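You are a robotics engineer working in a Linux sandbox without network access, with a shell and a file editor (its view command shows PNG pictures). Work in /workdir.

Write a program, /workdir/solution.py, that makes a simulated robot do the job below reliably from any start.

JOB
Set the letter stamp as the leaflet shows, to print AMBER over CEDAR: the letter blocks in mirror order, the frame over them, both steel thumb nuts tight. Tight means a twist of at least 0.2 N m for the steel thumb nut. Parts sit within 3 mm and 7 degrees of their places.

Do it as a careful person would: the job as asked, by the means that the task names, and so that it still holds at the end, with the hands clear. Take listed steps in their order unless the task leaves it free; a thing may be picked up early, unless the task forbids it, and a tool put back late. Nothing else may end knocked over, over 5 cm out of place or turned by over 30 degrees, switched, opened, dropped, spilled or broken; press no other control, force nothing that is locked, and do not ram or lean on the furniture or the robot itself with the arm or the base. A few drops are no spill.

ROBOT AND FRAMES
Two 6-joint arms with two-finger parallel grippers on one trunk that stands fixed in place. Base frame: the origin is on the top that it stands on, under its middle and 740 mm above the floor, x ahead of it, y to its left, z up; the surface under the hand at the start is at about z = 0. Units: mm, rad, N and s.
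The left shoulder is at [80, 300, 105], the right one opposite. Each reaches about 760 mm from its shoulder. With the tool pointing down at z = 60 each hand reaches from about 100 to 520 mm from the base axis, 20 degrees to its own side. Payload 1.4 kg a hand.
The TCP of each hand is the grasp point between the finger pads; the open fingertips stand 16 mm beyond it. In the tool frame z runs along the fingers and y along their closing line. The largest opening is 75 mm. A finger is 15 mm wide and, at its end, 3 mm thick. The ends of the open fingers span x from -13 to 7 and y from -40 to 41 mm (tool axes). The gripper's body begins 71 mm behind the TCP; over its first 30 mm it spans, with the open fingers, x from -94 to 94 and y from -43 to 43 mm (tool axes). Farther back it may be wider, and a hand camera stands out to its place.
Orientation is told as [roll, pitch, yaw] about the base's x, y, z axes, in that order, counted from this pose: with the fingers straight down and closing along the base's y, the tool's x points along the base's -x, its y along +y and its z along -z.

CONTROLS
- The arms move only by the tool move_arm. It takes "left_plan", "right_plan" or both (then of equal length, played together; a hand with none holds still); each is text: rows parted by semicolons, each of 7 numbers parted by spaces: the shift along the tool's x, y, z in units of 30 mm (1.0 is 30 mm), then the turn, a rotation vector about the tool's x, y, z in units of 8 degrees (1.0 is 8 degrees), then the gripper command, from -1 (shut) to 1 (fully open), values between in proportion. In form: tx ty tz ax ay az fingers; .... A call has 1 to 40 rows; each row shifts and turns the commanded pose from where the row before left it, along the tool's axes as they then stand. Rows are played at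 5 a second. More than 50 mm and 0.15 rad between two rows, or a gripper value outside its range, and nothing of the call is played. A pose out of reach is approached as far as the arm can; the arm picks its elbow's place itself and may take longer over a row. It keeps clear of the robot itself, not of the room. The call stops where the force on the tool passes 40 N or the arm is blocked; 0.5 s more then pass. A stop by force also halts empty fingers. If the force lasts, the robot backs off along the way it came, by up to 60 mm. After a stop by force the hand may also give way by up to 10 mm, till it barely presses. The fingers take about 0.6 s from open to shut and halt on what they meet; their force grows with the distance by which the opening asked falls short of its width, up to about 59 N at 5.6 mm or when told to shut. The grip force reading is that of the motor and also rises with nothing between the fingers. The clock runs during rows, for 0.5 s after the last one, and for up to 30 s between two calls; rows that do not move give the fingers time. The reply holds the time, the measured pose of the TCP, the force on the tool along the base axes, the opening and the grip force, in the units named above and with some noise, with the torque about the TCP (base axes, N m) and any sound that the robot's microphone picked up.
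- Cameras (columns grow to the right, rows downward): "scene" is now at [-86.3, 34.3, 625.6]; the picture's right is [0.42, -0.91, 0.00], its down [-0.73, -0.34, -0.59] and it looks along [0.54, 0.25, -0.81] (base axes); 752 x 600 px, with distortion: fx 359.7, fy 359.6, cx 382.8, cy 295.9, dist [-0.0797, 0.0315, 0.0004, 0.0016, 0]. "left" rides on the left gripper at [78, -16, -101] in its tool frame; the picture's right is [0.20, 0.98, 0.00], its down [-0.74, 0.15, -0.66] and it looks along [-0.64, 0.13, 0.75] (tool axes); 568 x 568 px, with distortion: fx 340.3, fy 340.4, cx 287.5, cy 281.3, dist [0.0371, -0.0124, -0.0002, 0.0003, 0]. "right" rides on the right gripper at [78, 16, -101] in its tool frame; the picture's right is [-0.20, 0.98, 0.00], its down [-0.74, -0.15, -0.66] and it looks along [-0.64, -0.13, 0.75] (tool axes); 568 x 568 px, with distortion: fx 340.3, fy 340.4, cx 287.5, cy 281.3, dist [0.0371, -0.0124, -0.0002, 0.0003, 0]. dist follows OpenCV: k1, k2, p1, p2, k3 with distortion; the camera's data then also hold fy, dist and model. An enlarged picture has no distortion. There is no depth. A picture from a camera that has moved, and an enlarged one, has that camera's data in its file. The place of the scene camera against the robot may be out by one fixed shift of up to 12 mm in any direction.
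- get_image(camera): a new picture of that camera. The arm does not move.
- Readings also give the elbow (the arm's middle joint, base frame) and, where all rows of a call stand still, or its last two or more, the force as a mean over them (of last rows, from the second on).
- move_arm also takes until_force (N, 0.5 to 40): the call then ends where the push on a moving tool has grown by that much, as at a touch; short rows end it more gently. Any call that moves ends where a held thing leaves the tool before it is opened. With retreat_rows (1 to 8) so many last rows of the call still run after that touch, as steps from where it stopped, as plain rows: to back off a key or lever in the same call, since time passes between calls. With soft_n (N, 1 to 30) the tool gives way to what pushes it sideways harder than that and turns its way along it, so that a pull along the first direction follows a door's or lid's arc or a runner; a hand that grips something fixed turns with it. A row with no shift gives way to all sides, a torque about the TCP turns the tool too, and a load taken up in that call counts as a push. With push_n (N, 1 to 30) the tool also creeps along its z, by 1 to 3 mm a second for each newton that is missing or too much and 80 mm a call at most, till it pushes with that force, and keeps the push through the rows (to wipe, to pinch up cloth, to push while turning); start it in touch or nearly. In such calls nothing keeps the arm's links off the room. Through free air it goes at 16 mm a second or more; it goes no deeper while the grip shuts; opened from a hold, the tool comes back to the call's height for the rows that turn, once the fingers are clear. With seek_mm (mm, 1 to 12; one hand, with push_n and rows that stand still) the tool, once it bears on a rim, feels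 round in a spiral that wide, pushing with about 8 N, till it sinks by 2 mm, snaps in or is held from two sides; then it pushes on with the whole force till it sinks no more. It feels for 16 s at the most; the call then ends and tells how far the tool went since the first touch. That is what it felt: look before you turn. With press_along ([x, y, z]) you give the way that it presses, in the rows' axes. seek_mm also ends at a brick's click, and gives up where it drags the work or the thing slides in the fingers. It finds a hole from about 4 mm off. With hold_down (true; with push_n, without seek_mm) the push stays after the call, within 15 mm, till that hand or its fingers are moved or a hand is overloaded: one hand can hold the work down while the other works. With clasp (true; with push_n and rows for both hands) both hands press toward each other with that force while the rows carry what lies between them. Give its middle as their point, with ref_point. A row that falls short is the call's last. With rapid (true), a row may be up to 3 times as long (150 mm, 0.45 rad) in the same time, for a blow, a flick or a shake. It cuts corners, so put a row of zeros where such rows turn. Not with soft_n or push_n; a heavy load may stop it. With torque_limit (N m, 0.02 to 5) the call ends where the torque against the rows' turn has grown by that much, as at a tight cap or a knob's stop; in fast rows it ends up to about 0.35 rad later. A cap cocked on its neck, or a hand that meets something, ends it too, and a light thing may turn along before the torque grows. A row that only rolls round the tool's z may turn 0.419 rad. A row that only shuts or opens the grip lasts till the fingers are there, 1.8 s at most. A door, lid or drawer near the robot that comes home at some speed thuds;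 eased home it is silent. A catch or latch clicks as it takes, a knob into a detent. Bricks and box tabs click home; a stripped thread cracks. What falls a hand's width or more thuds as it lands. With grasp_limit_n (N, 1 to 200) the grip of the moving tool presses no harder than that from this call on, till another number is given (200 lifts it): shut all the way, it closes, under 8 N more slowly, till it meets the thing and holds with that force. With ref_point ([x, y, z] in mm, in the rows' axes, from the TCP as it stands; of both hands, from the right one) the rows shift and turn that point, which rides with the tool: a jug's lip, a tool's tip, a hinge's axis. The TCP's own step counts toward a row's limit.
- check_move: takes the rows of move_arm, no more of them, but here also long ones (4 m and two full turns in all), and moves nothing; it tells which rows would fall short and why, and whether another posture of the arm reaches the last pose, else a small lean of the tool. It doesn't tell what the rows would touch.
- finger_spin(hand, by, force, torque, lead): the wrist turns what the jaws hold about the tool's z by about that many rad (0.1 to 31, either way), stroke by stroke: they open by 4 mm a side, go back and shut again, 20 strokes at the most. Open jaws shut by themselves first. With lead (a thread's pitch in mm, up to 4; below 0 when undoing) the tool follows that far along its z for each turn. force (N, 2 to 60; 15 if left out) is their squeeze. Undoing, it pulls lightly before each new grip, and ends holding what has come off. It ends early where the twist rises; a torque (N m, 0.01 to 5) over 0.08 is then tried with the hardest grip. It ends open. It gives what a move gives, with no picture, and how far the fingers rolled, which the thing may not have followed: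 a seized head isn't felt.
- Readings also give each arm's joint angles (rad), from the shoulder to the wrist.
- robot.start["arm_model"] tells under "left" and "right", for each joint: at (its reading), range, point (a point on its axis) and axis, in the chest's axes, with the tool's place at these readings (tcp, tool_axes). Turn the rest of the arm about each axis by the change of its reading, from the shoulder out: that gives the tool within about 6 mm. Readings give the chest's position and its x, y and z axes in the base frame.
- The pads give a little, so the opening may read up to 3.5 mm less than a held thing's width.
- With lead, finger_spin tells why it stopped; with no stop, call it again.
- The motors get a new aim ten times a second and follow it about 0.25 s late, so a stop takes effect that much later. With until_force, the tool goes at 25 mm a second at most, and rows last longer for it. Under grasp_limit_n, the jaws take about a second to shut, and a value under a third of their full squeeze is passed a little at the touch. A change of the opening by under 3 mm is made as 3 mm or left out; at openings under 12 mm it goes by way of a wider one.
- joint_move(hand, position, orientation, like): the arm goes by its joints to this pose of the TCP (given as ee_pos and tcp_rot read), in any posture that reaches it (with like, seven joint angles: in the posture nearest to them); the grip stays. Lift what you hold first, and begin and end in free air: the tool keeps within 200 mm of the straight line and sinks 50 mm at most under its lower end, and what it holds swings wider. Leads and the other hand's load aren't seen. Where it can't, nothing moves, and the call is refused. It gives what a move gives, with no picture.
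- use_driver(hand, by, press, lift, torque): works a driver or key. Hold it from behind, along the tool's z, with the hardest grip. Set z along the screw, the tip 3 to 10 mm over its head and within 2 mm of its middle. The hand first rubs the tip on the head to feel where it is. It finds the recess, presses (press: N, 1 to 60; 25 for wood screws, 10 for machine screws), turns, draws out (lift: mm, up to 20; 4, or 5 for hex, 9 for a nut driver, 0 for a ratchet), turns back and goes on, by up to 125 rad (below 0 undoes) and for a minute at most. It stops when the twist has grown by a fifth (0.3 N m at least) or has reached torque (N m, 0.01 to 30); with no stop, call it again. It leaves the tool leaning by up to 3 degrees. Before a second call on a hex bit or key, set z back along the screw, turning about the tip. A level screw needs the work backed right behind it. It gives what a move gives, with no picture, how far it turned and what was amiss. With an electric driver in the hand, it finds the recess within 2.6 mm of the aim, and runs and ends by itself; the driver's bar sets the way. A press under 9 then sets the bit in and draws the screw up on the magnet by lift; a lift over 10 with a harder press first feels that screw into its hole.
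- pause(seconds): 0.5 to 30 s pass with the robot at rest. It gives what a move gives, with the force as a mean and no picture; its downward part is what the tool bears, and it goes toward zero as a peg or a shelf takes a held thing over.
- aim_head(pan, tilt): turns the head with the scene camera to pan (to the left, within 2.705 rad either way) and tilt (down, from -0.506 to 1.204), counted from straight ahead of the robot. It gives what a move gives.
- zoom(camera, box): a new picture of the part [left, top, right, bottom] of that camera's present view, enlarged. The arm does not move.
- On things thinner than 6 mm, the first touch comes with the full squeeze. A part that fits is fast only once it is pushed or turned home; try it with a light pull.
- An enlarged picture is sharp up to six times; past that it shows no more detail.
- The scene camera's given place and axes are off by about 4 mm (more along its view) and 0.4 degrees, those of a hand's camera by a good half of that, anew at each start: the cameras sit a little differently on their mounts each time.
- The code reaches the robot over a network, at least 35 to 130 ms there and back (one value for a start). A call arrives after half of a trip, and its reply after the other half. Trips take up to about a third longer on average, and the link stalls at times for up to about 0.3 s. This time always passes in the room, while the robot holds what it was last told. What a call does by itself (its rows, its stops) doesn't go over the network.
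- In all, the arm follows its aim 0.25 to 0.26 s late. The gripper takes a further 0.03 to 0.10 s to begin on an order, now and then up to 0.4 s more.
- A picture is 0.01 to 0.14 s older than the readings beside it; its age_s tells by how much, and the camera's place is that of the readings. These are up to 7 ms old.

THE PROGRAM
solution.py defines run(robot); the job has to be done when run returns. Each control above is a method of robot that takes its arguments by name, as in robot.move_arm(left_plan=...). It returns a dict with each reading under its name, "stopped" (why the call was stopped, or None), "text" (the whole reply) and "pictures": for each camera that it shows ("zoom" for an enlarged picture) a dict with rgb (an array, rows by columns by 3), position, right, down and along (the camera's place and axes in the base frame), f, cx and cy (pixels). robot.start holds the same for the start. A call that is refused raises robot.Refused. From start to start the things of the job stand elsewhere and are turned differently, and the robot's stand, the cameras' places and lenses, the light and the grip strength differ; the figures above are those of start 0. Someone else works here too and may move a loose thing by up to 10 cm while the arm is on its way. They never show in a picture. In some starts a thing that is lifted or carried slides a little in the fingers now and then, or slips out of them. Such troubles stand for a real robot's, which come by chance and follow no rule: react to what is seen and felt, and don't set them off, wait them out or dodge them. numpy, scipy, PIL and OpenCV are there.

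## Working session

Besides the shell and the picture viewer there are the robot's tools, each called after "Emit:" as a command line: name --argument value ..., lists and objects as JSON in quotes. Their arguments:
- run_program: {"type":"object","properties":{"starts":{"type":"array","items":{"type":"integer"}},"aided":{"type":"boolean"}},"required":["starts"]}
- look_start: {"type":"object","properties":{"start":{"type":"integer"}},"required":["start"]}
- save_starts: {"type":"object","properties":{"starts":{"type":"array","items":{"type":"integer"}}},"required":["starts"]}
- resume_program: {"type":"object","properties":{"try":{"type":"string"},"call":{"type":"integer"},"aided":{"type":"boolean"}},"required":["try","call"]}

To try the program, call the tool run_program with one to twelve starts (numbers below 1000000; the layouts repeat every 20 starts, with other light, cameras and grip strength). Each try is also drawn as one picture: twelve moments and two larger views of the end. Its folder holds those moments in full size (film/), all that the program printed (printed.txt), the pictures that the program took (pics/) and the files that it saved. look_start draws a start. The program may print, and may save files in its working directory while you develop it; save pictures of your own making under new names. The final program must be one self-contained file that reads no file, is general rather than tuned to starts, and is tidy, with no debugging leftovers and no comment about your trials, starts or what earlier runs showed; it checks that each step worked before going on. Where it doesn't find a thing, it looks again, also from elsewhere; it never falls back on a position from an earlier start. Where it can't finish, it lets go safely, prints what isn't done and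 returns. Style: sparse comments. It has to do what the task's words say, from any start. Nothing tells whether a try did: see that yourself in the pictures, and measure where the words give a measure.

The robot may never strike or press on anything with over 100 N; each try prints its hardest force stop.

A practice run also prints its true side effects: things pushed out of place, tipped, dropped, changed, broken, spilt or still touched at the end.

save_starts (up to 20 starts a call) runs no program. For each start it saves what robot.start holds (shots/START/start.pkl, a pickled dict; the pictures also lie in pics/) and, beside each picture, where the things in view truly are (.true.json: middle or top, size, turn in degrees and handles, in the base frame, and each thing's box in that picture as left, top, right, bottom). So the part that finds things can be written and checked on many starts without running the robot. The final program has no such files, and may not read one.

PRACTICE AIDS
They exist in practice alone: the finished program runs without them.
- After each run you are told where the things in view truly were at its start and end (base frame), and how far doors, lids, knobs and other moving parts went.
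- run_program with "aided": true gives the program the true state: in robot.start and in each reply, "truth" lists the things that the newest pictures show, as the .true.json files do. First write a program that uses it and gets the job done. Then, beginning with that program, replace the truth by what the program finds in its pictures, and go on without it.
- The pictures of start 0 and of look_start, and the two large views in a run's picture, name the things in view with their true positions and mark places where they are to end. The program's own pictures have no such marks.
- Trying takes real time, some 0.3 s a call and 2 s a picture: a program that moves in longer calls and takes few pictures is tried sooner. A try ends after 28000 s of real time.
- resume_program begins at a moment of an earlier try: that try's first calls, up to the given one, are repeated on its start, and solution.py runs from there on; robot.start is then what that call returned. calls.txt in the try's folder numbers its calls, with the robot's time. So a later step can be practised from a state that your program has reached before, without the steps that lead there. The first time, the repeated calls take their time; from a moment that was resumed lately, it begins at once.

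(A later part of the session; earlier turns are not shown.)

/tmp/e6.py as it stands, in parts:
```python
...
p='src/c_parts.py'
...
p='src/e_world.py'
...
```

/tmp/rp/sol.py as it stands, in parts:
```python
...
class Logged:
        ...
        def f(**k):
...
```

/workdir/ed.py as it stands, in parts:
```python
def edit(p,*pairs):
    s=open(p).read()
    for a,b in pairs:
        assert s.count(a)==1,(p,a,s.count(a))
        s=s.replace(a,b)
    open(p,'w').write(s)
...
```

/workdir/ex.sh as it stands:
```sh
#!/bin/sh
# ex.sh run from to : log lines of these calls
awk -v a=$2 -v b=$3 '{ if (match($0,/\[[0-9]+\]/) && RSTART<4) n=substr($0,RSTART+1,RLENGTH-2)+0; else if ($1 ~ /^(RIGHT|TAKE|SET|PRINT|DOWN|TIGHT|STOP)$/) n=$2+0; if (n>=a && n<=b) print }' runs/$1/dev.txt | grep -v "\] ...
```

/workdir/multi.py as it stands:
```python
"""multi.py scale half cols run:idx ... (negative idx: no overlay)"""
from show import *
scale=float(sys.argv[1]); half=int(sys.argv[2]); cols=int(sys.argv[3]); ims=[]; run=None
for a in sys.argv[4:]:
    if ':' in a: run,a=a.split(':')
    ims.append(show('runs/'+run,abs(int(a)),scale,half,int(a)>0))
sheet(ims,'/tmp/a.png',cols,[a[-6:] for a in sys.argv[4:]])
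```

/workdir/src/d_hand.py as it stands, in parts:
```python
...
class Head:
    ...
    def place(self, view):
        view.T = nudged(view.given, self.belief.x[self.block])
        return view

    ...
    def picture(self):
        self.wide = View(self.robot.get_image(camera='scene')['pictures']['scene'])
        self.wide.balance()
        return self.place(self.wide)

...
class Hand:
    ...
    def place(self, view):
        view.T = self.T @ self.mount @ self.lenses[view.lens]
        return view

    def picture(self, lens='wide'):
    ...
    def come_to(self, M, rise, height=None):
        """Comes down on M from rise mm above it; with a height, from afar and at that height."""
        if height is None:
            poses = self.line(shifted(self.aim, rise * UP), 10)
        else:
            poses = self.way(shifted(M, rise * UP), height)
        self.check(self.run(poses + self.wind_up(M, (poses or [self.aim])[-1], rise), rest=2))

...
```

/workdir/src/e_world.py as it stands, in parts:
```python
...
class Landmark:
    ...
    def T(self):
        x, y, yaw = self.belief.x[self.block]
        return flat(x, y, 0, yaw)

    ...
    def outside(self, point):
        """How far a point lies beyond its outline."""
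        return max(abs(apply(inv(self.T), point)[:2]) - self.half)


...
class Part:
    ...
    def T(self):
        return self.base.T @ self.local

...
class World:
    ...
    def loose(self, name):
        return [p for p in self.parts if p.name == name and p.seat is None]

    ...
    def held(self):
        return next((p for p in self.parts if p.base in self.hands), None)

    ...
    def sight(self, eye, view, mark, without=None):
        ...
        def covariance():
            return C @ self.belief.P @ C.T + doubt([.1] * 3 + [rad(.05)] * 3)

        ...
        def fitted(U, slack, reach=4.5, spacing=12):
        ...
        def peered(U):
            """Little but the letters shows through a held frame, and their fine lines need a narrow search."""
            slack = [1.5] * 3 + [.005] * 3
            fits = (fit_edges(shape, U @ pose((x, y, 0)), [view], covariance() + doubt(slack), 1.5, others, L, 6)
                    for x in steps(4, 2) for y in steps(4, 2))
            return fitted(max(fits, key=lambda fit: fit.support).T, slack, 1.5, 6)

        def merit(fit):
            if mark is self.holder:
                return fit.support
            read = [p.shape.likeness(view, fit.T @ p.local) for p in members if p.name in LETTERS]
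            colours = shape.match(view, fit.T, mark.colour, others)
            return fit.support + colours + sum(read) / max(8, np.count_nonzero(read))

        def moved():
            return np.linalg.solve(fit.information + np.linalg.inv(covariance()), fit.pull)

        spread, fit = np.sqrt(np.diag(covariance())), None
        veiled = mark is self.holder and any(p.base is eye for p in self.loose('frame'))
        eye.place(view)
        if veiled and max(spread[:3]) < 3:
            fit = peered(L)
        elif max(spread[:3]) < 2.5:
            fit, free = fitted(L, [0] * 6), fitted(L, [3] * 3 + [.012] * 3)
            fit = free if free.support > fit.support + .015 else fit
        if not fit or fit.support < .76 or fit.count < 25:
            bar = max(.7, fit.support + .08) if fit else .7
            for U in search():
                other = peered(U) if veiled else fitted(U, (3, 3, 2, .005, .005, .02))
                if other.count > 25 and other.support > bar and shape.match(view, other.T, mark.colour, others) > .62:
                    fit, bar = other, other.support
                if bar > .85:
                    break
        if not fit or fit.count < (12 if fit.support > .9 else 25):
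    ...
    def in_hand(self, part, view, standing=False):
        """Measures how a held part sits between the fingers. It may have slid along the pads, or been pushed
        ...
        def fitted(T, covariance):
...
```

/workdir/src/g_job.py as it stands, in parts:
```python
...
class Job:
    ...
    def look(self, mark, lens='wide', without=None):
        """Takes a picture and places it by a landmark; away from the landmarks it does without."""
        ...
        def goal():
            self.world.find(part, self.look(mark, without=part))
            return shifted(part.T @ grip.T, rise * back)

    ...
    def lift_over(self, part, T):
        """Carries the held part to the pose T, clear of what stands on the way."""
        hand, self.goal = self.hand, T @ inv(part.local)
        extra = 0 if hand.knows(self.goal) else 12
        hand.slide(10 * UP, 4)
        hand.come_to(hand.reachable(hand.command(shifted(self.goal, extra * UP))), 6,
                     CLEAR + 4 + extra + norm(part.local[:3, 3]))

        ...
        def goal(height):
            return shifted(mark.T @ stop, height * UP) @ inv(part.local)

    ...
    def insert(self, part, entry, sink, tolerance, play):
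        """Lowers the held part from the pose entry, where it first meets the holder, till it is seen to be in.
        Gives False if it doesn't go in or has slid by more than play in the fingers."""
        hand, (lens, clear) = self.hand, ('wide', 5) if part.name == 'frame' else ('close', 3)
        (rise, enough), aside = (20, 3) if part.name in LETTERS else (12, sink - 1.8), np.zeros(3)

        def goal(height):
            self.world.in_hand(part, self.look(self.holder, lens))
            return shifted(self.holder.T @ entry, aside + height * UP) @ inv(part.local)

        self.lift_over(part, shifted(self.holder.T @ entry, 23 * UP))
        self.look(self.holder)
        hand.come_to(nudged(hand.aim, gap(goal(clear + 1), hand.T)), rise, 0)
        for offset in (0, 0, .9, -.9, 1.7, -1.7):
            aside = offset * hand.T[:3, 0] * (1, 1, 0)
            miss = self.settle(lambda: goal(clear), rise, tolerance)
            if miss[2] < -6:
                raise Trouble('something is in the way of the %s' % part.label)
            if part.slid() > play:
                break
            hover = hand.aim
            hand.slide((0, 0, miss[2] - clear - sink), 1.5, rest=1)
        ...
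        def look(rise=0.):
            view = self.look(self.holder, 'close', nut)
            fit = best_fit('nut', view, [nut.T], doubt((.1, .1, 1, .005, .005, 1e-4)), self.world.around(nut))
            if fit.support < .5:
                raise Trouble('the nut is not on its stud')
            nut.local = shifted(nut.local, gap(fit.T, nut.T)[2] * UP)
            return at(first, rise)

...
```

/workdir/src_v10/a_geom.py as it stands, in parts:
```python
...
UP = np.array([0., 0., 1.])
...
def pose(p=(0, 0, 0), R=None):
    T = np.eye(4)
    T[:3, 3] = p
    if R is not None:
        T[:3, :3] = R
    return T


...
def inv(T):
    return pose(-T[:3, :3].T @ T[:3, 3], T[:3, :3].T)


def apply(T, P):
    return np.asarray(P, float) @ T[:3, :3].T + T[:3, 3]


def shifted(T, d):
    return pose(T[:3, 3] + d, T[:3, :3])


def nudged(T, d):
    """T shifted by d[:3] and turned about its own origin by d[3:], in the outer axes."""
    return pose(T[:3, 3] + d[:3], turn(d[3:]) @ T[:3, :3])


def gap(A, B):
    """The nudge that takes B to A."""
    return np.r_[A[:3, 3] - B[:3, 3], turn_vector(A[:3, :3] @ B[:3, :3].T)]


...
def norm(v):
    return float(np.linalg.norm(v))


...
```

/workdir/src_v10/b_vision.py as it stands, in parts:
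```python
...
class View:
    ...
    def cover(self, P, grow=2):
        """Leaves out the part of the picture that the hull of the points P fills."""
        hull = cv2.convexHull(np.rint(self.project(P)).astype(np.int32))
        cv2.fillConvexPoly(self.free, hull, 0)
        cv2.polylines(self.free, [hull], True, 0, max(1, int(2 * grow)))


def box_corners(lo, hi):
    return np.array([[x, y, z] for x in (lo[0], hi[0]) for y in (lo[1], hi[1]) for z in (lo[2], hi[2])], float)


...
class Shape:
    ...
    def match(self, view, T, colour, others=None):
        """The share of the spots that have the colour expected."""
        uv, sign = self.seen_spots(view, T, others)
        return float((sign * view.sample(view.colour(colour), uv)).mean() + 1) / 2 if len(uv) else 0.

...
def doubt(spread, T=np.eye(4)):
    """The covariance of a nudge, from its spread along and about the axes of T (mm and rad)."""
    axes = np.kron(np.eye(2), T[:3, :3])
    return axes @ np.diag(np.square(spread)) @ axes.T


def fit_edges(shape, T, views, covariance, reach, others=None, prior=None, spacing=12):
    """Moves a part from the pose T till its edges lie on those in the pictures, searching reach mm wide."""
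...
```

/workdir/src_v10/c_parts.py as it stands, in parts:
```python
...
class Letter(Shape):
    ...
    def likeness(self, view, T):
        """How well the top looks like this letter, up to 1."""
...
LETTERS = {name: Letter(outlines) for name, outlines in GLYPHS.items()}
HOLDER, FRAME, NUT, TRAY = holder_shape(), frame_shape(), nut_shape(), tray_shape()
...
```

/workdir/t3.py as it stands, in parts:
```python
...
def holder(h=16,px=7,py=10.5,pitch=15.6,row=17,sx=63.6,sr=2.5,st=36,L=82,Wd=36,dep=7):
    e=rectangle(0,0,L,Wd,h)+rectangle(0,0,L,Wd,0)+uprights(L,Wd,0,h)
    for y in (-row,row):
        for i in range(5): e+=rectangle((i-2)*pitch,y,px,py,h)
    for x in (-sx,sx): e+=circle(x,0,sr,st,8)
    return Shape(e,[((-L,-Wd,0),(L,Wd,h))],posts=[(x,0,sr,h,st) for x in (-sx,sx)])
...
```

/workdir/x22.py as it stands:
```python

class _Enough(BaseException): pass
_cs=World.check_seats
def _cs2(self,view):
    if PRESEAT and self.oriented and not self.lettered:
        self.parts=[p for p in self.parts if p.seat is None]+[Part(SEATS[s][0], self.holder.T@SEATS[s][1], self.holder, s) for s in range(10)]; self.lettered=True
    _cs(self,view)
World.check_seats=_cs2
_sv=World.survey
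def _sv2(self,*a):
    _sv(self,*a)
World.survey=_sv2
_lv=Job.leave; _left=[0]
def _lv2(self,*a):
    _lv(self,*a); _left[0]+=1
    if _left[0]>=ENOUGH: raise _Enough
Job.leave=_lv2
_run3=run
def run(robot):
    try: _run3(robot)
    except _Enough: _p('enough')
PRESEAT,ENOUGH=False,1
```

```bash
cd /workdir && cat > /tmp/e2.py <<'E'
from ed import edit
edit('src/e_world.py',
("""            slack = [1.5] * 3 + [.005] * 3
            fits = (fit_edges(shape, U @ pose((x, y, 0)), [view], covariance() + doubt(slack), 1.5, others, L, 6)
                    for x in steps(4, 2) for y in steps(4, 2))
            return fitted(max(fits, key=lambda fit: fit.support).T, slack, 1.5, 6)
""","""            slack, spacing = [1.5] * 3 + [.005] * 3, view.f[0] / 57
            S = covariance() + doubt(slack)
            fits = (fit_edges(shape, U @ pose((x, y, 0)), [view], S, 1.5, others, L, spacing)
                    for x in steps(4, 2) for y in steps(4, 2))
            return fitted(max(fits, key=lambda fit: fit.support + legible(fit)).T, slack, 1.5, spacing)

        def legible(fit):
            read = [p.shape.likeness(view, fit.T @ p.local) for p in members if p.name in LETTERS]
            return sum(read) / max(8, np.count_nonzero(read))
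"""),
("""            read = [p.shape.likeness(view, fit.T @ p.local) for p in members if p.name in LETTERS]
            colours = shape.match(view, fit.T, mark.colour, others)
            return fit.support + colours + sum(read) / max(8, np.count_nonzero(read))
""","""            return fit.support + shape.match(view, fit.T, mark.colour, others) + legible(fit)
"""),
("""        eye.place(view)
        if veiled and max""","""        eye.place(view)
        for box in FRAME.boxes if veiled else ():
            view.cover(apply(self.held().T, box_corners(*box)), 1)
        if veiled and max"""))
edit('src/g_job.py',
("""        hand, (lens, clear) = self.hand, ('wide', 5) if part.name == 'frame' else ('close', 3)
""","""        hand, clear = self.hand, 5 if part.name == 'frame' else 3
"""),
("""            self.world.in_hand(part, self.look(self.holder, lens))
""","""            view = self.look(self.holder, 'close')
            self.world.in_hand(part, hand.picture() if part.name == 'frame' else view)
"""))
E
PYTHONPATH=. ./py /tmp/e2.py; sed -i 's/PRESEAT,ENOUGH=False/PRESEAT,ENOUGH=True/' x22.py; ./build.sh x22.py
```

```text
(no output)
```

Emit:
resume_program --try "047_start51" --call 272 --aided true

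```text
start 51: the program ran to its end; ended at 603 s after 35 calls; force stops 0; side effects: none; picture: runs/057_start51/film.png
truly, at the start (base frame, mm): brass letter holder middle [246.0, 77.0, 21.0], turned -78.0 degrees; letter a middle [393.0, 52.0, 19.0], turned -88.0 degrees; letter a middle [395.0, 10.0, 19.0], turned -88.0 degrees; letter b middle [396.0, -32.0, 19.0], turned -88.0 degrees; letter c middle [397.0, -74.0, 19.0], turned -88.0 degrees; letter d middle [399.0, -116.0, 19.0], turned -88.0 degrees; letter e middle [400.0, -158.0, 19.0], turned -88.0 degrees; letter e middle [402.0, -200.0, 19.0], turned -88.0 degrees; letter m middle [352.0, -34.0, 19.0], turned -88.0 degrees; letter r middle [355.0, -118.0, 19.0], turned -88.0 degrees; letter r middle [356.0, -160.0, 19.0], turned -88.0 degrees; locking frame middle [454.0, -13.0, 21.0], turned -88.0 degrees; steel thumb nut middle [457.0, -131.0, 14.0], turned 92.0 degrees; steel thumb nut middle [459.0, -188.0, 14.0], turned 92.0 degrees; long divider middle [398.0, 290.0, 29.0], turned -90.0 degrees; mould pipe middle [433.0, -325.0, 50.0], turned -90.0 degrees
truly, at the end (base frame, mm): brass letter holder middle [246.0, 77.0, 21.0], turned -78.0 degrees; letter a middle [226.0, 89.0, 25.0], turned -78.0 degrees; letter a middle [269.0, 50.0, 25.0], turned -78.0 degrees; letter b middle [262.0, 81.0, 25.0], turned -77.0 degrees; letter c middle [236.0, 43.0, 25.0], turned -78.0 degrees; letter d middle [230.0, 74.0, 25.0], turned -78.0 degrees; letter e middle [259.0, 96.0, 25.0], turned -77.0 degrees; letter e middle [233.0, 58.0, 25.0], turned -77.0 degrees; letter m middle [266.0, 66.0, 25.0], turned -77.0 degrees; letter r middle [256.0, 112.0, 25.0], turned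 -77.0 degrees; letter r middle [222.0, 104.0, 25.0], turned -78.0 degrees; locking frame middle [246.0, 78.0, 28.0], turned -77.0 degrees; letter k middle [349.0, 50.0, 19.0], turned -88.0 degrees; letter l middle [351.0, 8.0, 19.0], turned -88.0 degrees; cross divider middle [262.0, 290.0, 29.0], turned -90.0 degrees; cross divider middle [228.0, 290.0, 29.0], turned -90.0 degrees
calls 36 pics 19
enough
```

Emit:
resume_program --try "051_start64" --call 344 --aided true

```text
start 64: the program ran to its end; ended at 1261 s after 142 calls; force stops 0; side effects: none; picture: runs/058_start64/film.png
truly, at the start (base frame, mm): brass letter holder middle [156.0, -15.0, 21.0], turned 126.0 degrees; letter a middle [358.0, 88.0, 19.0], turned -82.0 degrees; letter a middle [364.0, 46.0, 19.0], turned -82.0 degrees; letter b middle [370.0, 4.0, 19.0], turned -82.0 degrees; letter c middle [375.0, -37.0, 19.0], turned -82.0 degrees; letter d middle [381.0, -79.0, 19.0], turned -82.0 degrees; letter e middle [387.0, -120.0, 19.0], turned -82.0 degrees; letter e middle [392.0, -162.0, 19.0], turned -82.0 degrees; letter m middle [326.0, -1.0, 19.0], turned -82.0 degrees; letter r middle [337.0, -85.0, 19.0], turned -82.0 degrees; letter r middle [343.0, -126.0, 19.0], turned -82.0 degrees; locking frame middle [425.0, 30.0, 21.0], turned -82.0 degrees; steel thumb nut middle [441.0, -87.0, 14.0], turned 98.0 degrees; steel thumb nut middle [448.0, -144.0, 14.0], turned 98.0 degrees; mould pipe middle [433.0, -325.0, 50.0], turned -90.0 degrees; mould pipe middle [343.0, -325.0, 50.0], turned -90.0 degrees
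truly, at the end (base frame, mm): brass letter holder middle [156.0, -15.0, 21.0], turned 126.0 degrees; letter a middle [179.0, -18.0, 25.0], turned 125.0 degrees; letter a middle [124.0, 1.0, 25.0], turned 126.0 degrees; letter b middle [142.0, -25.0, 25.0], turned 126.0 degrees; letter c middle [151.0, 20.0, 25.0], turned 125.0 degrees; letter d middle [170.0, -5.0, 25.0], turned 126.0 degrees; letter e middle [151.0, -38.0, 25.0], turned 125.0 degrees; letter e middle [160.0, 7.0, 25.0], turned 126.0 degrees; letter m middle [133.0, -13.0, 25.0], turned 126.0 degrees; letter r middle [188.0, -31.0, 25.0], turned 126.0 degrees; letter r middle [160.0, -50.0, 25.0], turned 126.0 degrees; locking frame middle [156.0, -16.0, 24.0], turned -54.0 degrees; cross divider middle [262.0, 290.0, 29.0], turned -90.0 degrees; cross divider middle [228.0, 290.0, 29.0], turned -90.0 degrees; cross divider middle [296.0, 290.0, 29.0], turned -90.0 degrees; cross divider middle [330.0, 290.0, 29.0], turned -90.0 degrees
Looking again: no letter R can be brought to the holder
calls 143 pics 85
enough
```

```bash
cd /workdir && for r in $(ls runs | tail -2); do echo == $r; ./ex.sh $r 20 150 125 | grep -v "gather\|in_hand\|survey\|tray" | tail -14; done
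```

```text
== 057_start51
 [23] sight right holder [1.04, 0.8 , 0.16, 0.14, 0. , 0.23]), 0.77, 136) 2.0
 [24] sight right holder [0.14, 0.38, -0.41, 0.08, 0.6 , 0.23]), 0.82, 129) 0.9
 [27] sight right holder [-0.34, -0.2 , 1.57, -0.05, 0.62, 0.14]), 0.78, 141) 1.2
 [28] settled [-0.04 0.49 -1.7 -0.19 0.46 -0.12]
 try 29 [0.7, 0.5, -1.1]
 [30] sight right holder [-0.16, -0.4 , 0.59, 0.02, 0.22, -0.02]), 0.74, 142) 4.1
 [35] sight right holder [-0.42, -1.05, 0.02, 0.05, 0.77, -0.04]), 0.89, 167) 0.4
 [35] seat 10 frame True [0.26 0.79 4.29 0.02 1.07 0.13] 0.89 264 
SET 35 frame
== 058_start64
 [119] sight right holder [0.58, 0.91, 2.6 , 0.23, 0.17, -0.04]), 0.87, 134) 1.3
 [122] sight right holder [0.36, 0.06, 0.4 , 0.1 , 0.09, -0.02]), 0.88, 134) 1.4
 [123] settled [0.18 0.18 -1.08 -0.01 -0.06 -0.09]
 try 124 [-0.5, -1.5, 25.0]
 [125] sight right holder [-0.74, -0.52, -1.87, -0. , 0.24, -0.07]), 0.84, 139) 1.3
 [128] sight right holder [0.09, 1.17, 2.43, 0.08, 0.1 , 0.17]), 0.89, 133) 1.3
 [131] sight right holder [0.12, 0.28, 0.75, 0.18, 0.28, 0.02]), 0.88, 134) 1.0
 [134] sight right holder [0.16, -0.34, 0.22, -0.21, 0.29, 0.18]), 0.88, 168) 1.3
 [135] settled [-0.27 -0.71 -1.23 -0.35 0.18 0.15]
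 try 136 [0.3, 0.5, 0.2]
 [137] sight right holder [-0.69, 1.65, 0.79, -0.41, -0.02, 0.05]), 0.92, 116) 1.2
 [142] sight right holder [-0.09, 0.44, 1.7 , -0.03, -0. , 0.16]), 0.91, 174) 0.1
 [142] seat 10 frame True [0.58 -0.47 0.46 0.34 -0.2 0.06] 0.97 226 
SET 142 frame
```

```bash
cd /workdir && ./py multi.py 1 0 3 057_start51:24 27 -27 058_start64:122 -122 134 && echo ok
```

```text
ok
```

View /tmp/a.png

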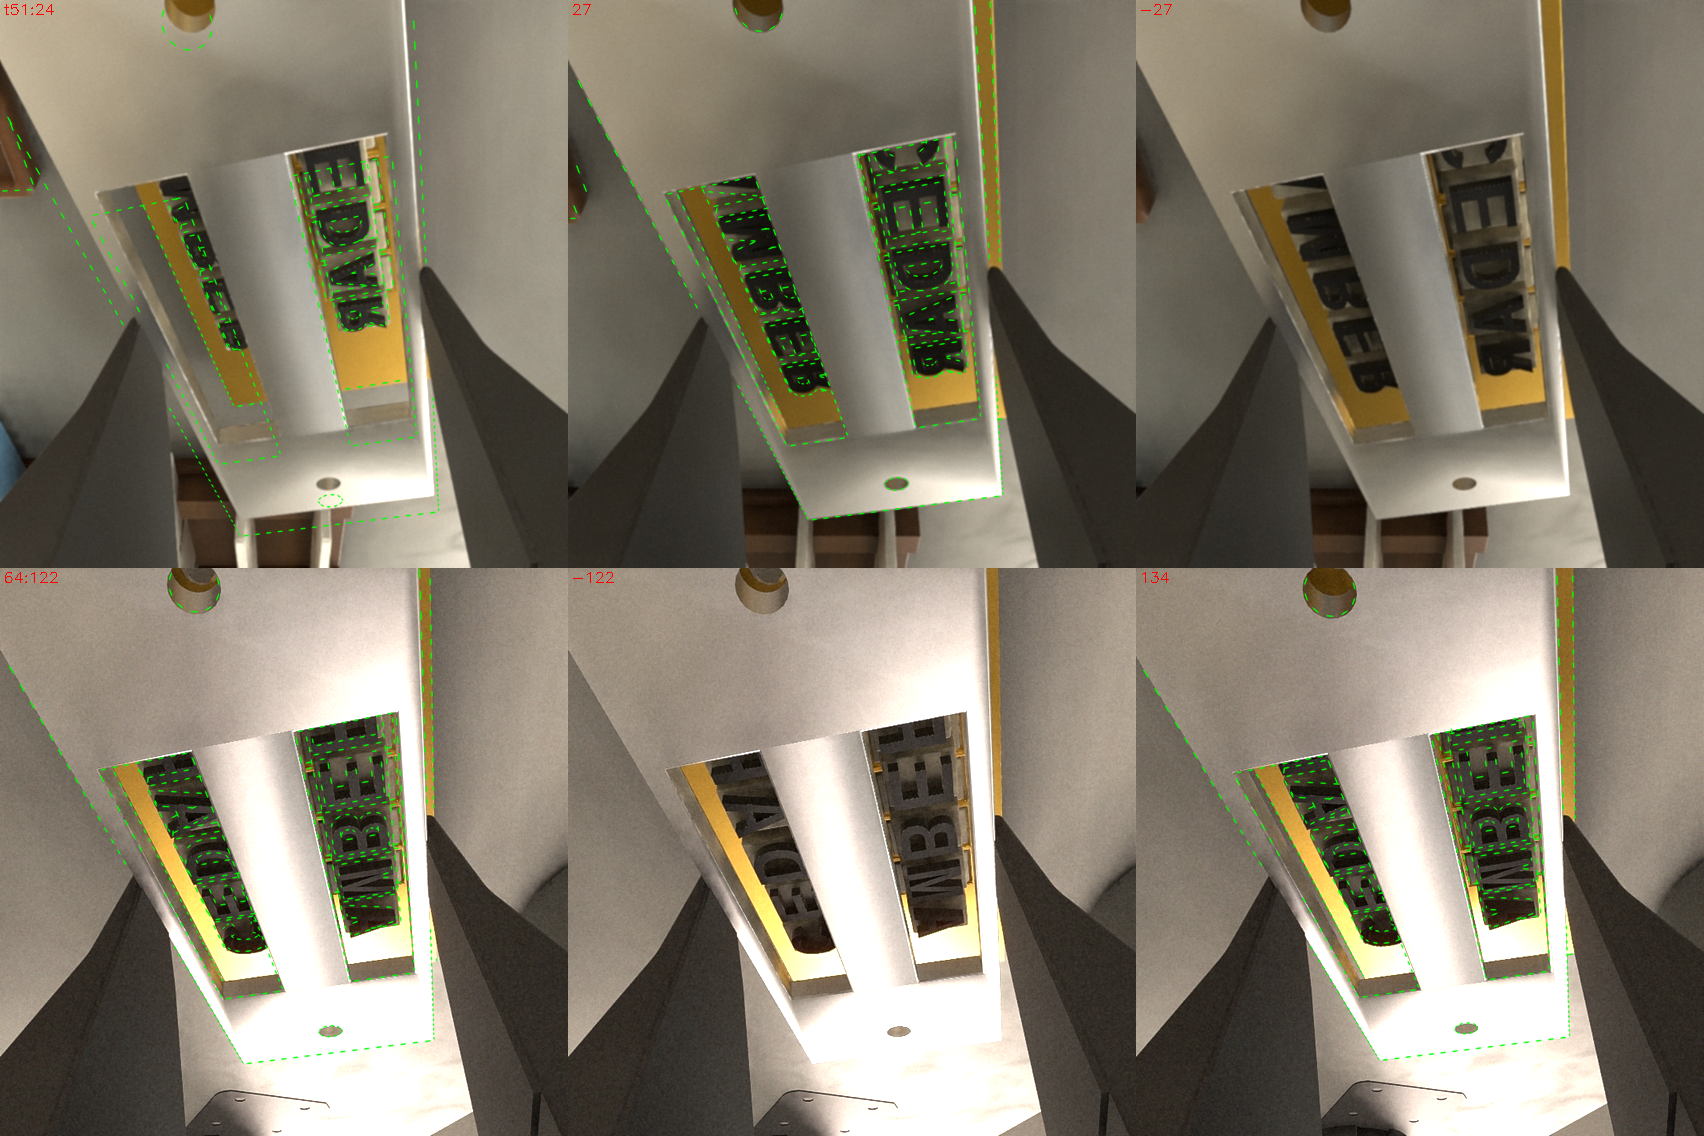

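```bash
cd /workdir && cat > /tmp/e3.py <<'E'
from ed import edit
edit('src/e_world.py',
("""            fits = (fit_edges(shape, U @ pose((x, y, 0)), [view], S, 1.5, others, L, spacing)
                    for x in steps(4, 2) for y in steps(4, 2))
            return fitted(max(fits, key=lambda fit: fit.support + legible(fit)).T, slack, 1.5, spacing)
""","""            fits = (fit_edges(shape, U @ pose((x, y, 0)), [view], S, 1.2, others, L, spacing)
                    for x in steps(3, 1.5) for y in steps(1.5, 1.5))
            best = max(fits, key=lambda fit: fit.support + legible(fit) - .02 * norm(gap(fit.T, U)[:2]) ** 2)
            return fitted(best.T, slack, 1.2, spacing)
"""),
("""        veiled = mark is self.holder and any(p.base is eye for p in self.loose('frame'))
""","""        veiled = mark is self.holder and any(p.base is eye and mark.outside(p.T[:3, 3]) < -10
                                             for p in self.loose('frame'))
"""),
("fit.support < .76 or fit.count","fit.support < (.68 if veiled else .76) or fit.count"))
edit('src/g_job.py',
("""            view = self.look(self.holder, 'close')
            self.world.in_hand(part, hand.picture() if part.name == 'frame' else view)
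""","""            if part.name == 'frame':
                self.world.in_hand(part, hand.picture())
                self.look(self.holder, 'close')
            else:
                self.world.in_hand(part, self.look(self.holder, 'close'))
"""),
("""        self.lift_over(part, shifted(self.holder.T @ entry, 23 * UP))
        self.look(self.holder)
        hand.come_to(nudged(hand.aim, gap(goal(clear + 1), hand.T)), rise, 0)
""","""        # The frame stops short of the holder, which it would hide from the camera.
        short = math.copysign(50, apply(inv(self.holder.T), self.tray.T[:3, 3])[1]) * (part.name == 'frame')
        self.lift_over(part, self.holder.T @ shifted(entry, (0, short, 23)))
        self.look(self.holder)
        hand.come_to(nudged(hand.aim, gap(goal(clear + 1), hand.T)), rise, 0)
"""))
E
PYTHONPATH=. ./py /tmp/e3.py; ./build.sh x22.py; ./ex.sh 051_start67 172 181; ./ex.sh 051_start67 560 640 | grep -v "sight\|grip"
```

```text
 [173] sight left holder [-0.94, -0.35, 0.05, -0.02, -0.06, -0.16]), 0.88, 340) 0.5
SET 173 C
TAKE 173 E left lean 21
 [175] sight left tray [2.04, -1.78, 0.64, -0.16, 0.07, 0.12]), 0.88, 229) 0.2
 [175] find E [0.3 0.16 0. -0. 0. -0.95] 0.6
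 [175] settled [-1.16 -0.48 1.79 -0.72 0.01 -1.16]
 [177] grip 14.0 True
 [178] sight left tray [-1.25, -0.03, -1.36, 0. , 0.19, -0.03]), 0.88, 238) 0.2
PRINT 179 Looking again: the letter E is not seen in the hand
 [560] settled [-0.07 -0.62 -2.41 -0.11 0.32 -1.34]
 STOP 566 stopped in row 2 (left hand): the torque grew by the amount asked; the commanded pose is now the measured one clock: 114
 [566] stroke stopped in row 2 (left hand): [0.6, -2.1, 1.2] -0.14 24.8
 [572] settled [-0.86 -0.12 0.07 -0.14 -0.22 -0.05]
 STOP 578 stopped in row 3 (left hand): the torque grew by the amount asked; the commanded pose is now the measured one clock: 116
 [578] stroke stopped in row 3 (left hand): [0.9, -1.8, 1.9] -0.12 24.0
 [582] settled [0.87 1.08 -2.13 -0.15 0.21 -1.44]
 STOP 588 stopped in row 3 (left hand): the torque grew by the amount asked; the commanded pose is now the measured one clock: 117
 [588] stroke stopped in row 3 (left hand): [1.5, -1.8, 2.0] -0.09 24.0
 [594] settled [0.41 -0.42 -0.34 -0.07 -0.28 -0.04]
 STOP 600 stopped in row 3 (left hand): the torque grew by the amount asked; the commanded pose is now the measured one clock: 119
 [600] stroke stopped in row 3 (left hand): [0.2, -0.2, 1.0] -0.1 24.0
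 [606] settled [-0.27 -0.68 -0.05 -0.01 -0.4 -0.02]
 STOP 612 stopped in row 3 (left hand): the torque grew by the amount asked; the commanded pose is now the measured one clock: 121
 [612] stroke stopped in row 3 (left hand): [1.2, -1.8, 1.4] -0.07 24.0
 [616] settled [0.49 0.13 -1.5 -0.12 -0.02 -0.97]
 STOP 622 stopped in row 3 (left hand): the torque grew by the amount asked; the commanded pose is now the measured one clock: 123
 [622] stroke stopped in row 3 (left hand): [1.5, -2.2, 1.6] -0.09 24.0
 [626] settled [1.36 0.45 -1.45 -0.26 0.2 -1.24]
 STOP 632 stopped in row 3 (left hand): the torque grew by the amount asked; the commanded pose is now the measured one clock: 124
 [632] stroke stopped in row 3 (left hand): [1.9, -3.1, 2.5] -0.16 24.8
 [636] settled [1.34 0.66 -1.03 -0.07 -0.22 -1.08]
```

Emit:
resume_program --try "047_start51" --call 272 --aided true

```text
start 51: the program ran to its end; ended at 641 s after 71 calls; force stops 0; side effects: none; picture: runs/059_start51/film.png
truly, at the start (base frame, mm): brass letter holder middle [246.0, 77.0, 21.0], turned -78.0 degrees; letter a middle [393.0, 52.0, 19.0], turned -88.0 degrees; letter a middle [395.0, 10.0, 19.0], turned -88.0 degrees; letter b middle [396.0, -32.0, 19.0], turned -88.0 degrees; letter c middle [397.0, -74.0, 19.0], turned -88.0 degrees; letter d middle [399.0, -116.0, 19.0], turned -88.0 degrees; letter e middle [400.0, -158.0, 19.0], turned -88.0 degrees; letter e middle [402.0, -200.0, 19.0], turned -88.0 degrees; letter m middle [352.0, -34.0, 19.0], turned -88.0 degrees; letter r middle [355.0, -118.0, 19.0], turned -88.0 degrees; letter r middle [356.0, -160.0, 19.0], turned -88.0 degrees; locking frame middle [454.0, -13.0, 21.0], turned -88.0 degrees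; steel thumb nut middle [457.0, -131.0, 14.0], turned 92.0 degrees; steel thumb nut middle [459.0, -188.0, 14.0], turned 92.0 degrees; long divider middle [398.0, 290.0, 29.0], turned -90.0 degrees; mould pipe middle [433.0, -325.0, 50.0], turned -90.0 degrees
truly, at the end (base frame, mm): brass letter holder middle [246.0, 77.0, 21.0], turned -78.0 degrees; letter a middle [226.0, 89.0, 25.0], turned -78.0 degrees; letter a middle [269.0, 50.0, 25.0], turned -78.0 degrees; letter b middle [262.0, 81.0, 25.0], turned -77.0 degrees; letter c middle [236.0, 43.0, 25.0], turned -78.0 degrees; letter d middle [230.0, 74.0, 25.0], turned -78.0 degrees; letter e middle [259.0, 96.0, 25.0], turned -77.0 degrees; letter e middle [233.0, 58.0, 25.0], turned -77.0 degrees; letter m middle [266.0, 66.0, 25.0], turned -77.0 degrees; letter r middle [256.0, 112.0, 25.0], turned -77.0 degrees; letter r middle [222.0, 104.0, 25.0], turned -78.0 degrees; locking frame middle [246.0, 77.0, 24.0], turned -78.0 degrees; letter k middle [349.0, 50.0, 19.0], turned -88.0 degrees; letter l middle [351.0, 8.0, 19.0], turned -88.0 degrees; cross divider middle [262.0, 290.0, 29.0], turned -90.0 degrees; cross divider middle [228.0, 290.0, 29.0], turned -90.0 degrees
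calls 72 pics 43
enough
```

Emit:
resume_program --try "051_start62" --call 382 --aided true

```text
start 62: the program ran to its end; ended at 870 s after 52 calls; force stops 0; side effects: none; picture: runs/060_start62/film.png
truly, at the start (base frame, mm): brass letter holder middle [262.0, 91.0, 21.0], turned 94.0 degrees; letter a middle [406.0, 76.0, 19.0], turned -90.0 degrees; letter a middle [406.0, 34.0, 19.0], turned -90.0 degrees; letter b middle [406.0, -8.0, 19.0], turned -90.0 degrees; letter c middle [406.0, -50.0, 19.0], turned -90.0 degrees; letter d middle [406.0, -92.0, 19.0], turned -90.0 degrees; letter e middle [406.0, -134.0, 19.0], turned -90.0 degrees; letter e middle [406.0, -176.0, 19.0], turned -90.0 degrees; letter m middle [362.0, -8.0, 19.0], turned -90.0 degrees; letter r middle [362.0, -92.0, 19.0], turned -90.0 degrees; letter r middle [362.0, -134.0, 19.0], turned -90.0 degrees; locking frame middle [464.0, 10.0, 21.0], turned -90.0 degrees; steel thumb nut middle [464.0, -108.0, 14.0], turned 90.0 degrees; steel thumb nut middle [464.0, -166.0, 14.0], turned 90.0 degrees; mould pipe middle [433.0, -325.0, 50.0], turned -90.0 degrees; mould pipe middle [343.0, -325.0, 50.0], turned -90.0 degrees
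truly, at the end (base frame, mm): brass letter holder middle [262.0, 91.0, 21.0], turned 94.0 degrees; letter a middle [280.0, 77.0, 25.0], turned 94.0 degrees; letter a middle [242.0, 121.0, 25.0], turned 94.0 degrees; letter b middle [245.0, 90.0, 25.0], turned 94.0 degrees; letter c middle [276.0, 123.0, 25.0], turned 94.0 degrees; letter d middle [279.0, 92.0, 25.0], turned 94.0 degrees; letter e middle [246.0, 74.0, 25.0], turned 94.0 degrees; letter e middle [278.0, 108.0, 25.0], turned 95.0 degrees; letter m middle [244.0, 105.0, 25.0], turned 94.0 degrees; letter r middle [281.0, 61.0, 25.0], turned 94.0 degrees; letter r middle [247.0, 59.0, 25.0], turned 94.0 degrees; locking frame middle [262.0, 90.0, 28.0], turned -86.0 degrees; letter k middle [362.0, 76.0, 19.0], turned -90.0 degrees; letter l middle [362.0, 34.0, 19.0], turned -90.0 degrees; cross divider middle [262.0, 290.0, 29.0], turned -90.0 degrees; cross divider middle [228.0, 290.0, 29.0], turned -90.0 degrees
calls 53 pics 30
enough
```

```bash
cd /workdir && for r in $(ls runs | tail -2); do echo == $r; ./ex.sh $r 20 150 125 | grep -v "gather\|survey\|tray" | tail -18; done
```

```text
== 059_start51
 [49] sight right holder [0.18, 0.78, 0.77, 0.13, 0.06, -0.04]), 0.76, 176) 0.6
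 [51] in_hand frame [-0.05 -0.05 0.05 -0.2 0.56 0.12] 0.93 310
 [52] sight right holder [0.01, -1.43, 0.53, -0.04, 0.28, 0.07]), 0.71, 171) 0.6
 [54] in_hand frame [-0.05 -0.06 0.11 -0.2 0.54 0.11] 0.91 308
 [55] sight right holder [0.57, -1.81, 0.2 , 0.24, 0.23, 0.06]), 0.76, 144) 0.8
 [57] in_hand frame [-0.04 -0.06 0.09 -0.19 0.54 0.11] 0.94 309
 [58] sight right holder [-0.94, 2.5 , 0.31, -0.04, -0.11, 0.07]), 0.74, 163) 0.7
 [60] in_hand frame [-0.05 -0.06 0.13 -0.19 0.54 0.11] 0.94 308
 [61] sight right holder [0.55, 0.37, 0.15, 0.15, -0.15, -0.1 ]), 0.82, 142) 0.8
 [61] settled [0.45 0.9 2.72 0.21 -0.27 0.03]
 try 62 [0.4, -0.3, -0.6]
 [63] in_hand frame [-0.05 -0.02 0.08 -0.17 0.54 0.08] 0.88 309
 [64] sight right holder [0.02, -1.52, 0.25, 0.1 , 0.12, 0.05]), 0.88, 146) 0.9
 [66] in_hand frame [-0.05 0.01 0.04 -0.13 0.54 0.09] 0.86 309
 [67] sight right holder [-0.36, -0.07, -0.24, 0.06, 0.12, 0.11]), 0.86, 124) 1.1
 [71] sight right holder [-0.35, -0.01, 0.71, -0.08, -0.05, -0.08]), 0.82, 175) 0.7
 [71] seat 10 frame True [0.11 0.07 0.7 0.14 0.02 -0.13] 0.91 252 
SET 71 frame
== 060_start62
 [30] sight right holder [-0.07, -0.91, -0.28, 0.23, 0.48, 0.28]), 0.91, 136) 0.7
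 [32] in_hand frame [-0.1 0.05 -0.12 -0.4 -0.21 0.05] 0.97 303
 [33] sight right holder [-0.03, 0.04, -0.22, 0.1 , 0.47, 0.02]), 0.89, 155) 0.7
 [35] in_hand frame [-0.11 0.04 -0.1 -0.45 -0.21 0.06] 0.97 303
 [36] sight right holder [-0.86, 0.54, 0.2 , -0.03, 0.28, 0.05]), 0.86, 150) 0.8
 [38] in_hand frame [-0.1 0.08 -0.16 -0.48 -0.2 0.05] 0.98 303
 [39] sight right holder [0.75, -0.51, 0.02, 0.08, 0.13, -0.04]), 0.94, 142) 0.7
 [41] in_hand frame [-0.1 0.07 -0.14 -0.49 -0.21 0.06] 0.97 303
 [42] sight right holder [-0.16, 0.23, 0.39, 0.05, 0.26, 0.11]), 0.91, 148) 1.0
 [42] settled [0.5 0.69 1.87 0.07 0.03 0.24]
 try 43 [-0.1, -0.1, 1.0]
 [44] in_hand frame [-0.12 0.03 -0.12 -0.51 -0.11 0.08] 0.94 304
 [45] sight right holder [-0.67, 0.27, -0.21, 0.04, -0. , -0.01]), 0.89, 107) 0.8
 [47] in_hand frame [-0.13 0.02 -0.04 -0.48 -0.12 0.07] 0.95 305
 [48] sight right holder [-0.12, 0.12, 0.21, 0.05, 0.02, 0.05]), 0.86, 97) 0.7
 [52] sight right holder [0.62, 0.16, -0.13, 0.08, -0.2 , -0.15]), 0.88, 171) 0.4
 [52] seat 10 frame True [0.4 -0.58 3.84 0.18 2.06 0. ] 0.88 250 
SET 52 frame
```

```bash
cd /workdir && for r in $(ls runs | tail -2); do echo == $r; ./ex.sh $r 20 49 125 | grep -v "gather\|survey\|tray\|in_hand" | head -14; done; cat /tmp/q10.py; ./py /tmp/q10.py 060_start62 22 46 right;  ./py multi.py 1 0 3 059_start51:23 25 28 31 34 37 && echo ok
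```

```text
== 059_start51
 [23] sight right holder [1.15, 0.97, 1.77, 0.44, 1.1 , 0.28]), 0.9, 195) 0.3
 [25] sight right holder [-0.53, 0.38, -0.24, 0.31, 0.7 , 0.05]), 0.82, 228) 0.5
 [28] sight right holder [-0.69, 2.29, -0.04, 0.05, 0.48, 0.28]), 0.88, 173) 0.8
 [31] sight right holder [-0.06, -3.02, -0.7 , 0.23, 0.22, 0.18]), 0.79, 165) 0.8
 [34] sight right holder [-0.29, 3.07, 0.58, 0.02, 0.09, -0.03]), 0.87, 140) 0.8
 [37] sight right holder [-0.45, 0.1 , -0.49, 0.05, 0.13, 0. ]), 0.75, 156) 0.7
 [37] settled [0.05 -0.09 -0.03 -0.08 0.1 0.19]
 try 38 [0.4, 0.3, 16.0]
 [40] sight right holder [-0.44, -0.21, -1.64, -0.07, 0.16, 0.01]), 0.85, 137) 0.9
 [43] sight right holder [0.44, 0.66, 1.4 , 0.04, 0.07, 0.04]), 0.86, 137) 0.9
 [43] settled [-0.48 0.09 0.64 0.57 -0.22 -0.19]
 try 44 [-0.4, 0.8, 15.8]
 [46] sight right holder [-0.73, -0.33, -1.67, 0.08, 0.34, 0.1 ]), 0.81, 142) 0.9
 [49] sight right holder [0.18, 0.78, 0.77, 0.13, 0.06, -0.04]), 0.76, 176) 0.6
== 060_start62
 [21] grip 58.2 True
 [25] sight right holder [-1.5 , -1.47, 1.5 , 0.39, 0.45, 0.21]), 0.91, 181) 0.1
 [27] sight right holder [-0.14, 0.13, 0.04, 0.24, 0.19, -0.08]), 0.83, 236) 0.6
 [30] sight right holder [-0.07, -0.91, -0.28, 0.23, 0.48, 0.28]), 0.91, 136) 0.7
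 [33] sight right holder [-0.03, 0.04, -0.22, 0.1 , 0.47, 0.02]), 0.89, 155) 0.7
 [36] sight right holder [-0.86, 0.54, 0.2 , -0.03, 0.28, 0.05]), 0.86, 150) 0.8
 [39] sight right holder [0.75, -0.51, 0.02, 0.08, 0.13, -0.04]), 0.94, 142) 0.7
 [42] sight right holder [-0.16, 0.23, 0.39, 0.05, 0.26, 0.11]), 0.91, 148) 1.0
 [42] settled [0.5 0.69 1.87 0.07 0.03 0.24]
 try 43 [-0.1, -0.1, 1.0]
 [45] sight right holder [-0.67, 0.27, -0.21, 0.04, -0. , -0.01]), 0.89, 107) 0.8
 [48] sight right holder [-0.12, 0.12, 0.21, 0.05, 0.02, 0.05]), 0.86, 97) 0.7
import pickle,numpy as np,sys
exec(open('show.py').read().split("if __name__")[0])
np.set_printoptions(precision=1,suppress=True,linewidth=170)
log=pickle.load(open('/workdir/runs/%s/log.pkl'%sys.argv[1],'rb')); s=sys.argv[4]
def Mof(r): return pose(r[s+'_ee_pos'],Rotation.from_euler('xyz',r[s+'_tcp_rot']).as_matrix()@TOOL_DOWN)
aim=Mof(log[0][2])
for i in range(1,int(sys.argv[3])):
    n,k,r=log[i]
    if n!='move_arm' or s+'_plan' not in k: continue
    rows=np.array([[float(x) for x in row.split()] for row in k[s+'_plan'].split(';')])
    for row in rows: aim=aim@pose(row[:3]*30,turn(row[3:6]*rad(8)))
    if i>=int(sys.argv[2]): print(i,len(rows),'aim',aim[:3,3],'M-aim',gap(Mof(r),aim)*(1,1,1,57.3,57.3,57.3),np.degrees(r[s+'_joint angles'])[[0,1,3,4,5,6]],(r['stopped'] or '')[:30],'OOR'*('out of reach' in r['text']))
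    if r['stopped'] or 'out of reach' in r['text']: aim=Mof(r)
print(log[607][2]['text'][:400]); print(log[609][2]['text'][:300])
23 3 aim [463.9   3.9  46.2] M-aim [-1.7 -0.9 -2.3 -0.2  0.5 -0.4] [ 35.6  52.5  46.3  69.2  74.4 -50. ]  
24 24 aim [310.8  88.8  89.5] M-aim [-1.5 -2.9 -2.6 -0.7  0.4 -0.7] [ 56.2  37.1  63.5  64.2  79.1 -33.2]  
28 14 aim [262.5  86.1  63.9] M-aim [-0.9 -1.2  0.7 -0.3  0.2 -0.5] [ 61.2  29.2  81.2  52.3  79.8 -28.8]  
31 13 aim [262.   83.8  59. ] M-aim [-0.8 -2.3 -0.3 -0.4  0.3 -0.7] [ 60.9  29.2  82.5  51.6  79.5 -29.1]  
34 13 aim [262.2  84.8  59.6] M-aim [-2.6 -2.6 -0.6 -0.6  0.2 -0.2] [ 61.2  29.1  82.5  51.6  79.5 -29.2]  
37 13 aim [263.4  85.7  60.3] M-aim [-0.5 -3.1  0.3 -0.5  0.3 -0.5] [ 60.7  29.4  81.7  52.   79.2 -29. ]  
40 13 aim [262.6  85.8  59.7] M-aim [-1.8 -3.6 -1.9 -0.6  0.3 -0.6] [ 61.   29.3  82.5  51.4  79.3 -28.8]  
43 9 aim [262.6  85.8  48.6] M-aim [-1.5 -2.8  0.8 -0.2  0.3 -0.5] [ 60.9  29.4  84.3  49.1  79.2 -28.9]  
okTraceback (most recent call last):
  File "/tmp/q10.py", line 14, in <module>
    print(log[607][2]['text'][:400]); print(log[609][2]['text'][:300])
          ~~~^^^^^
IndexError: list index out of range
```

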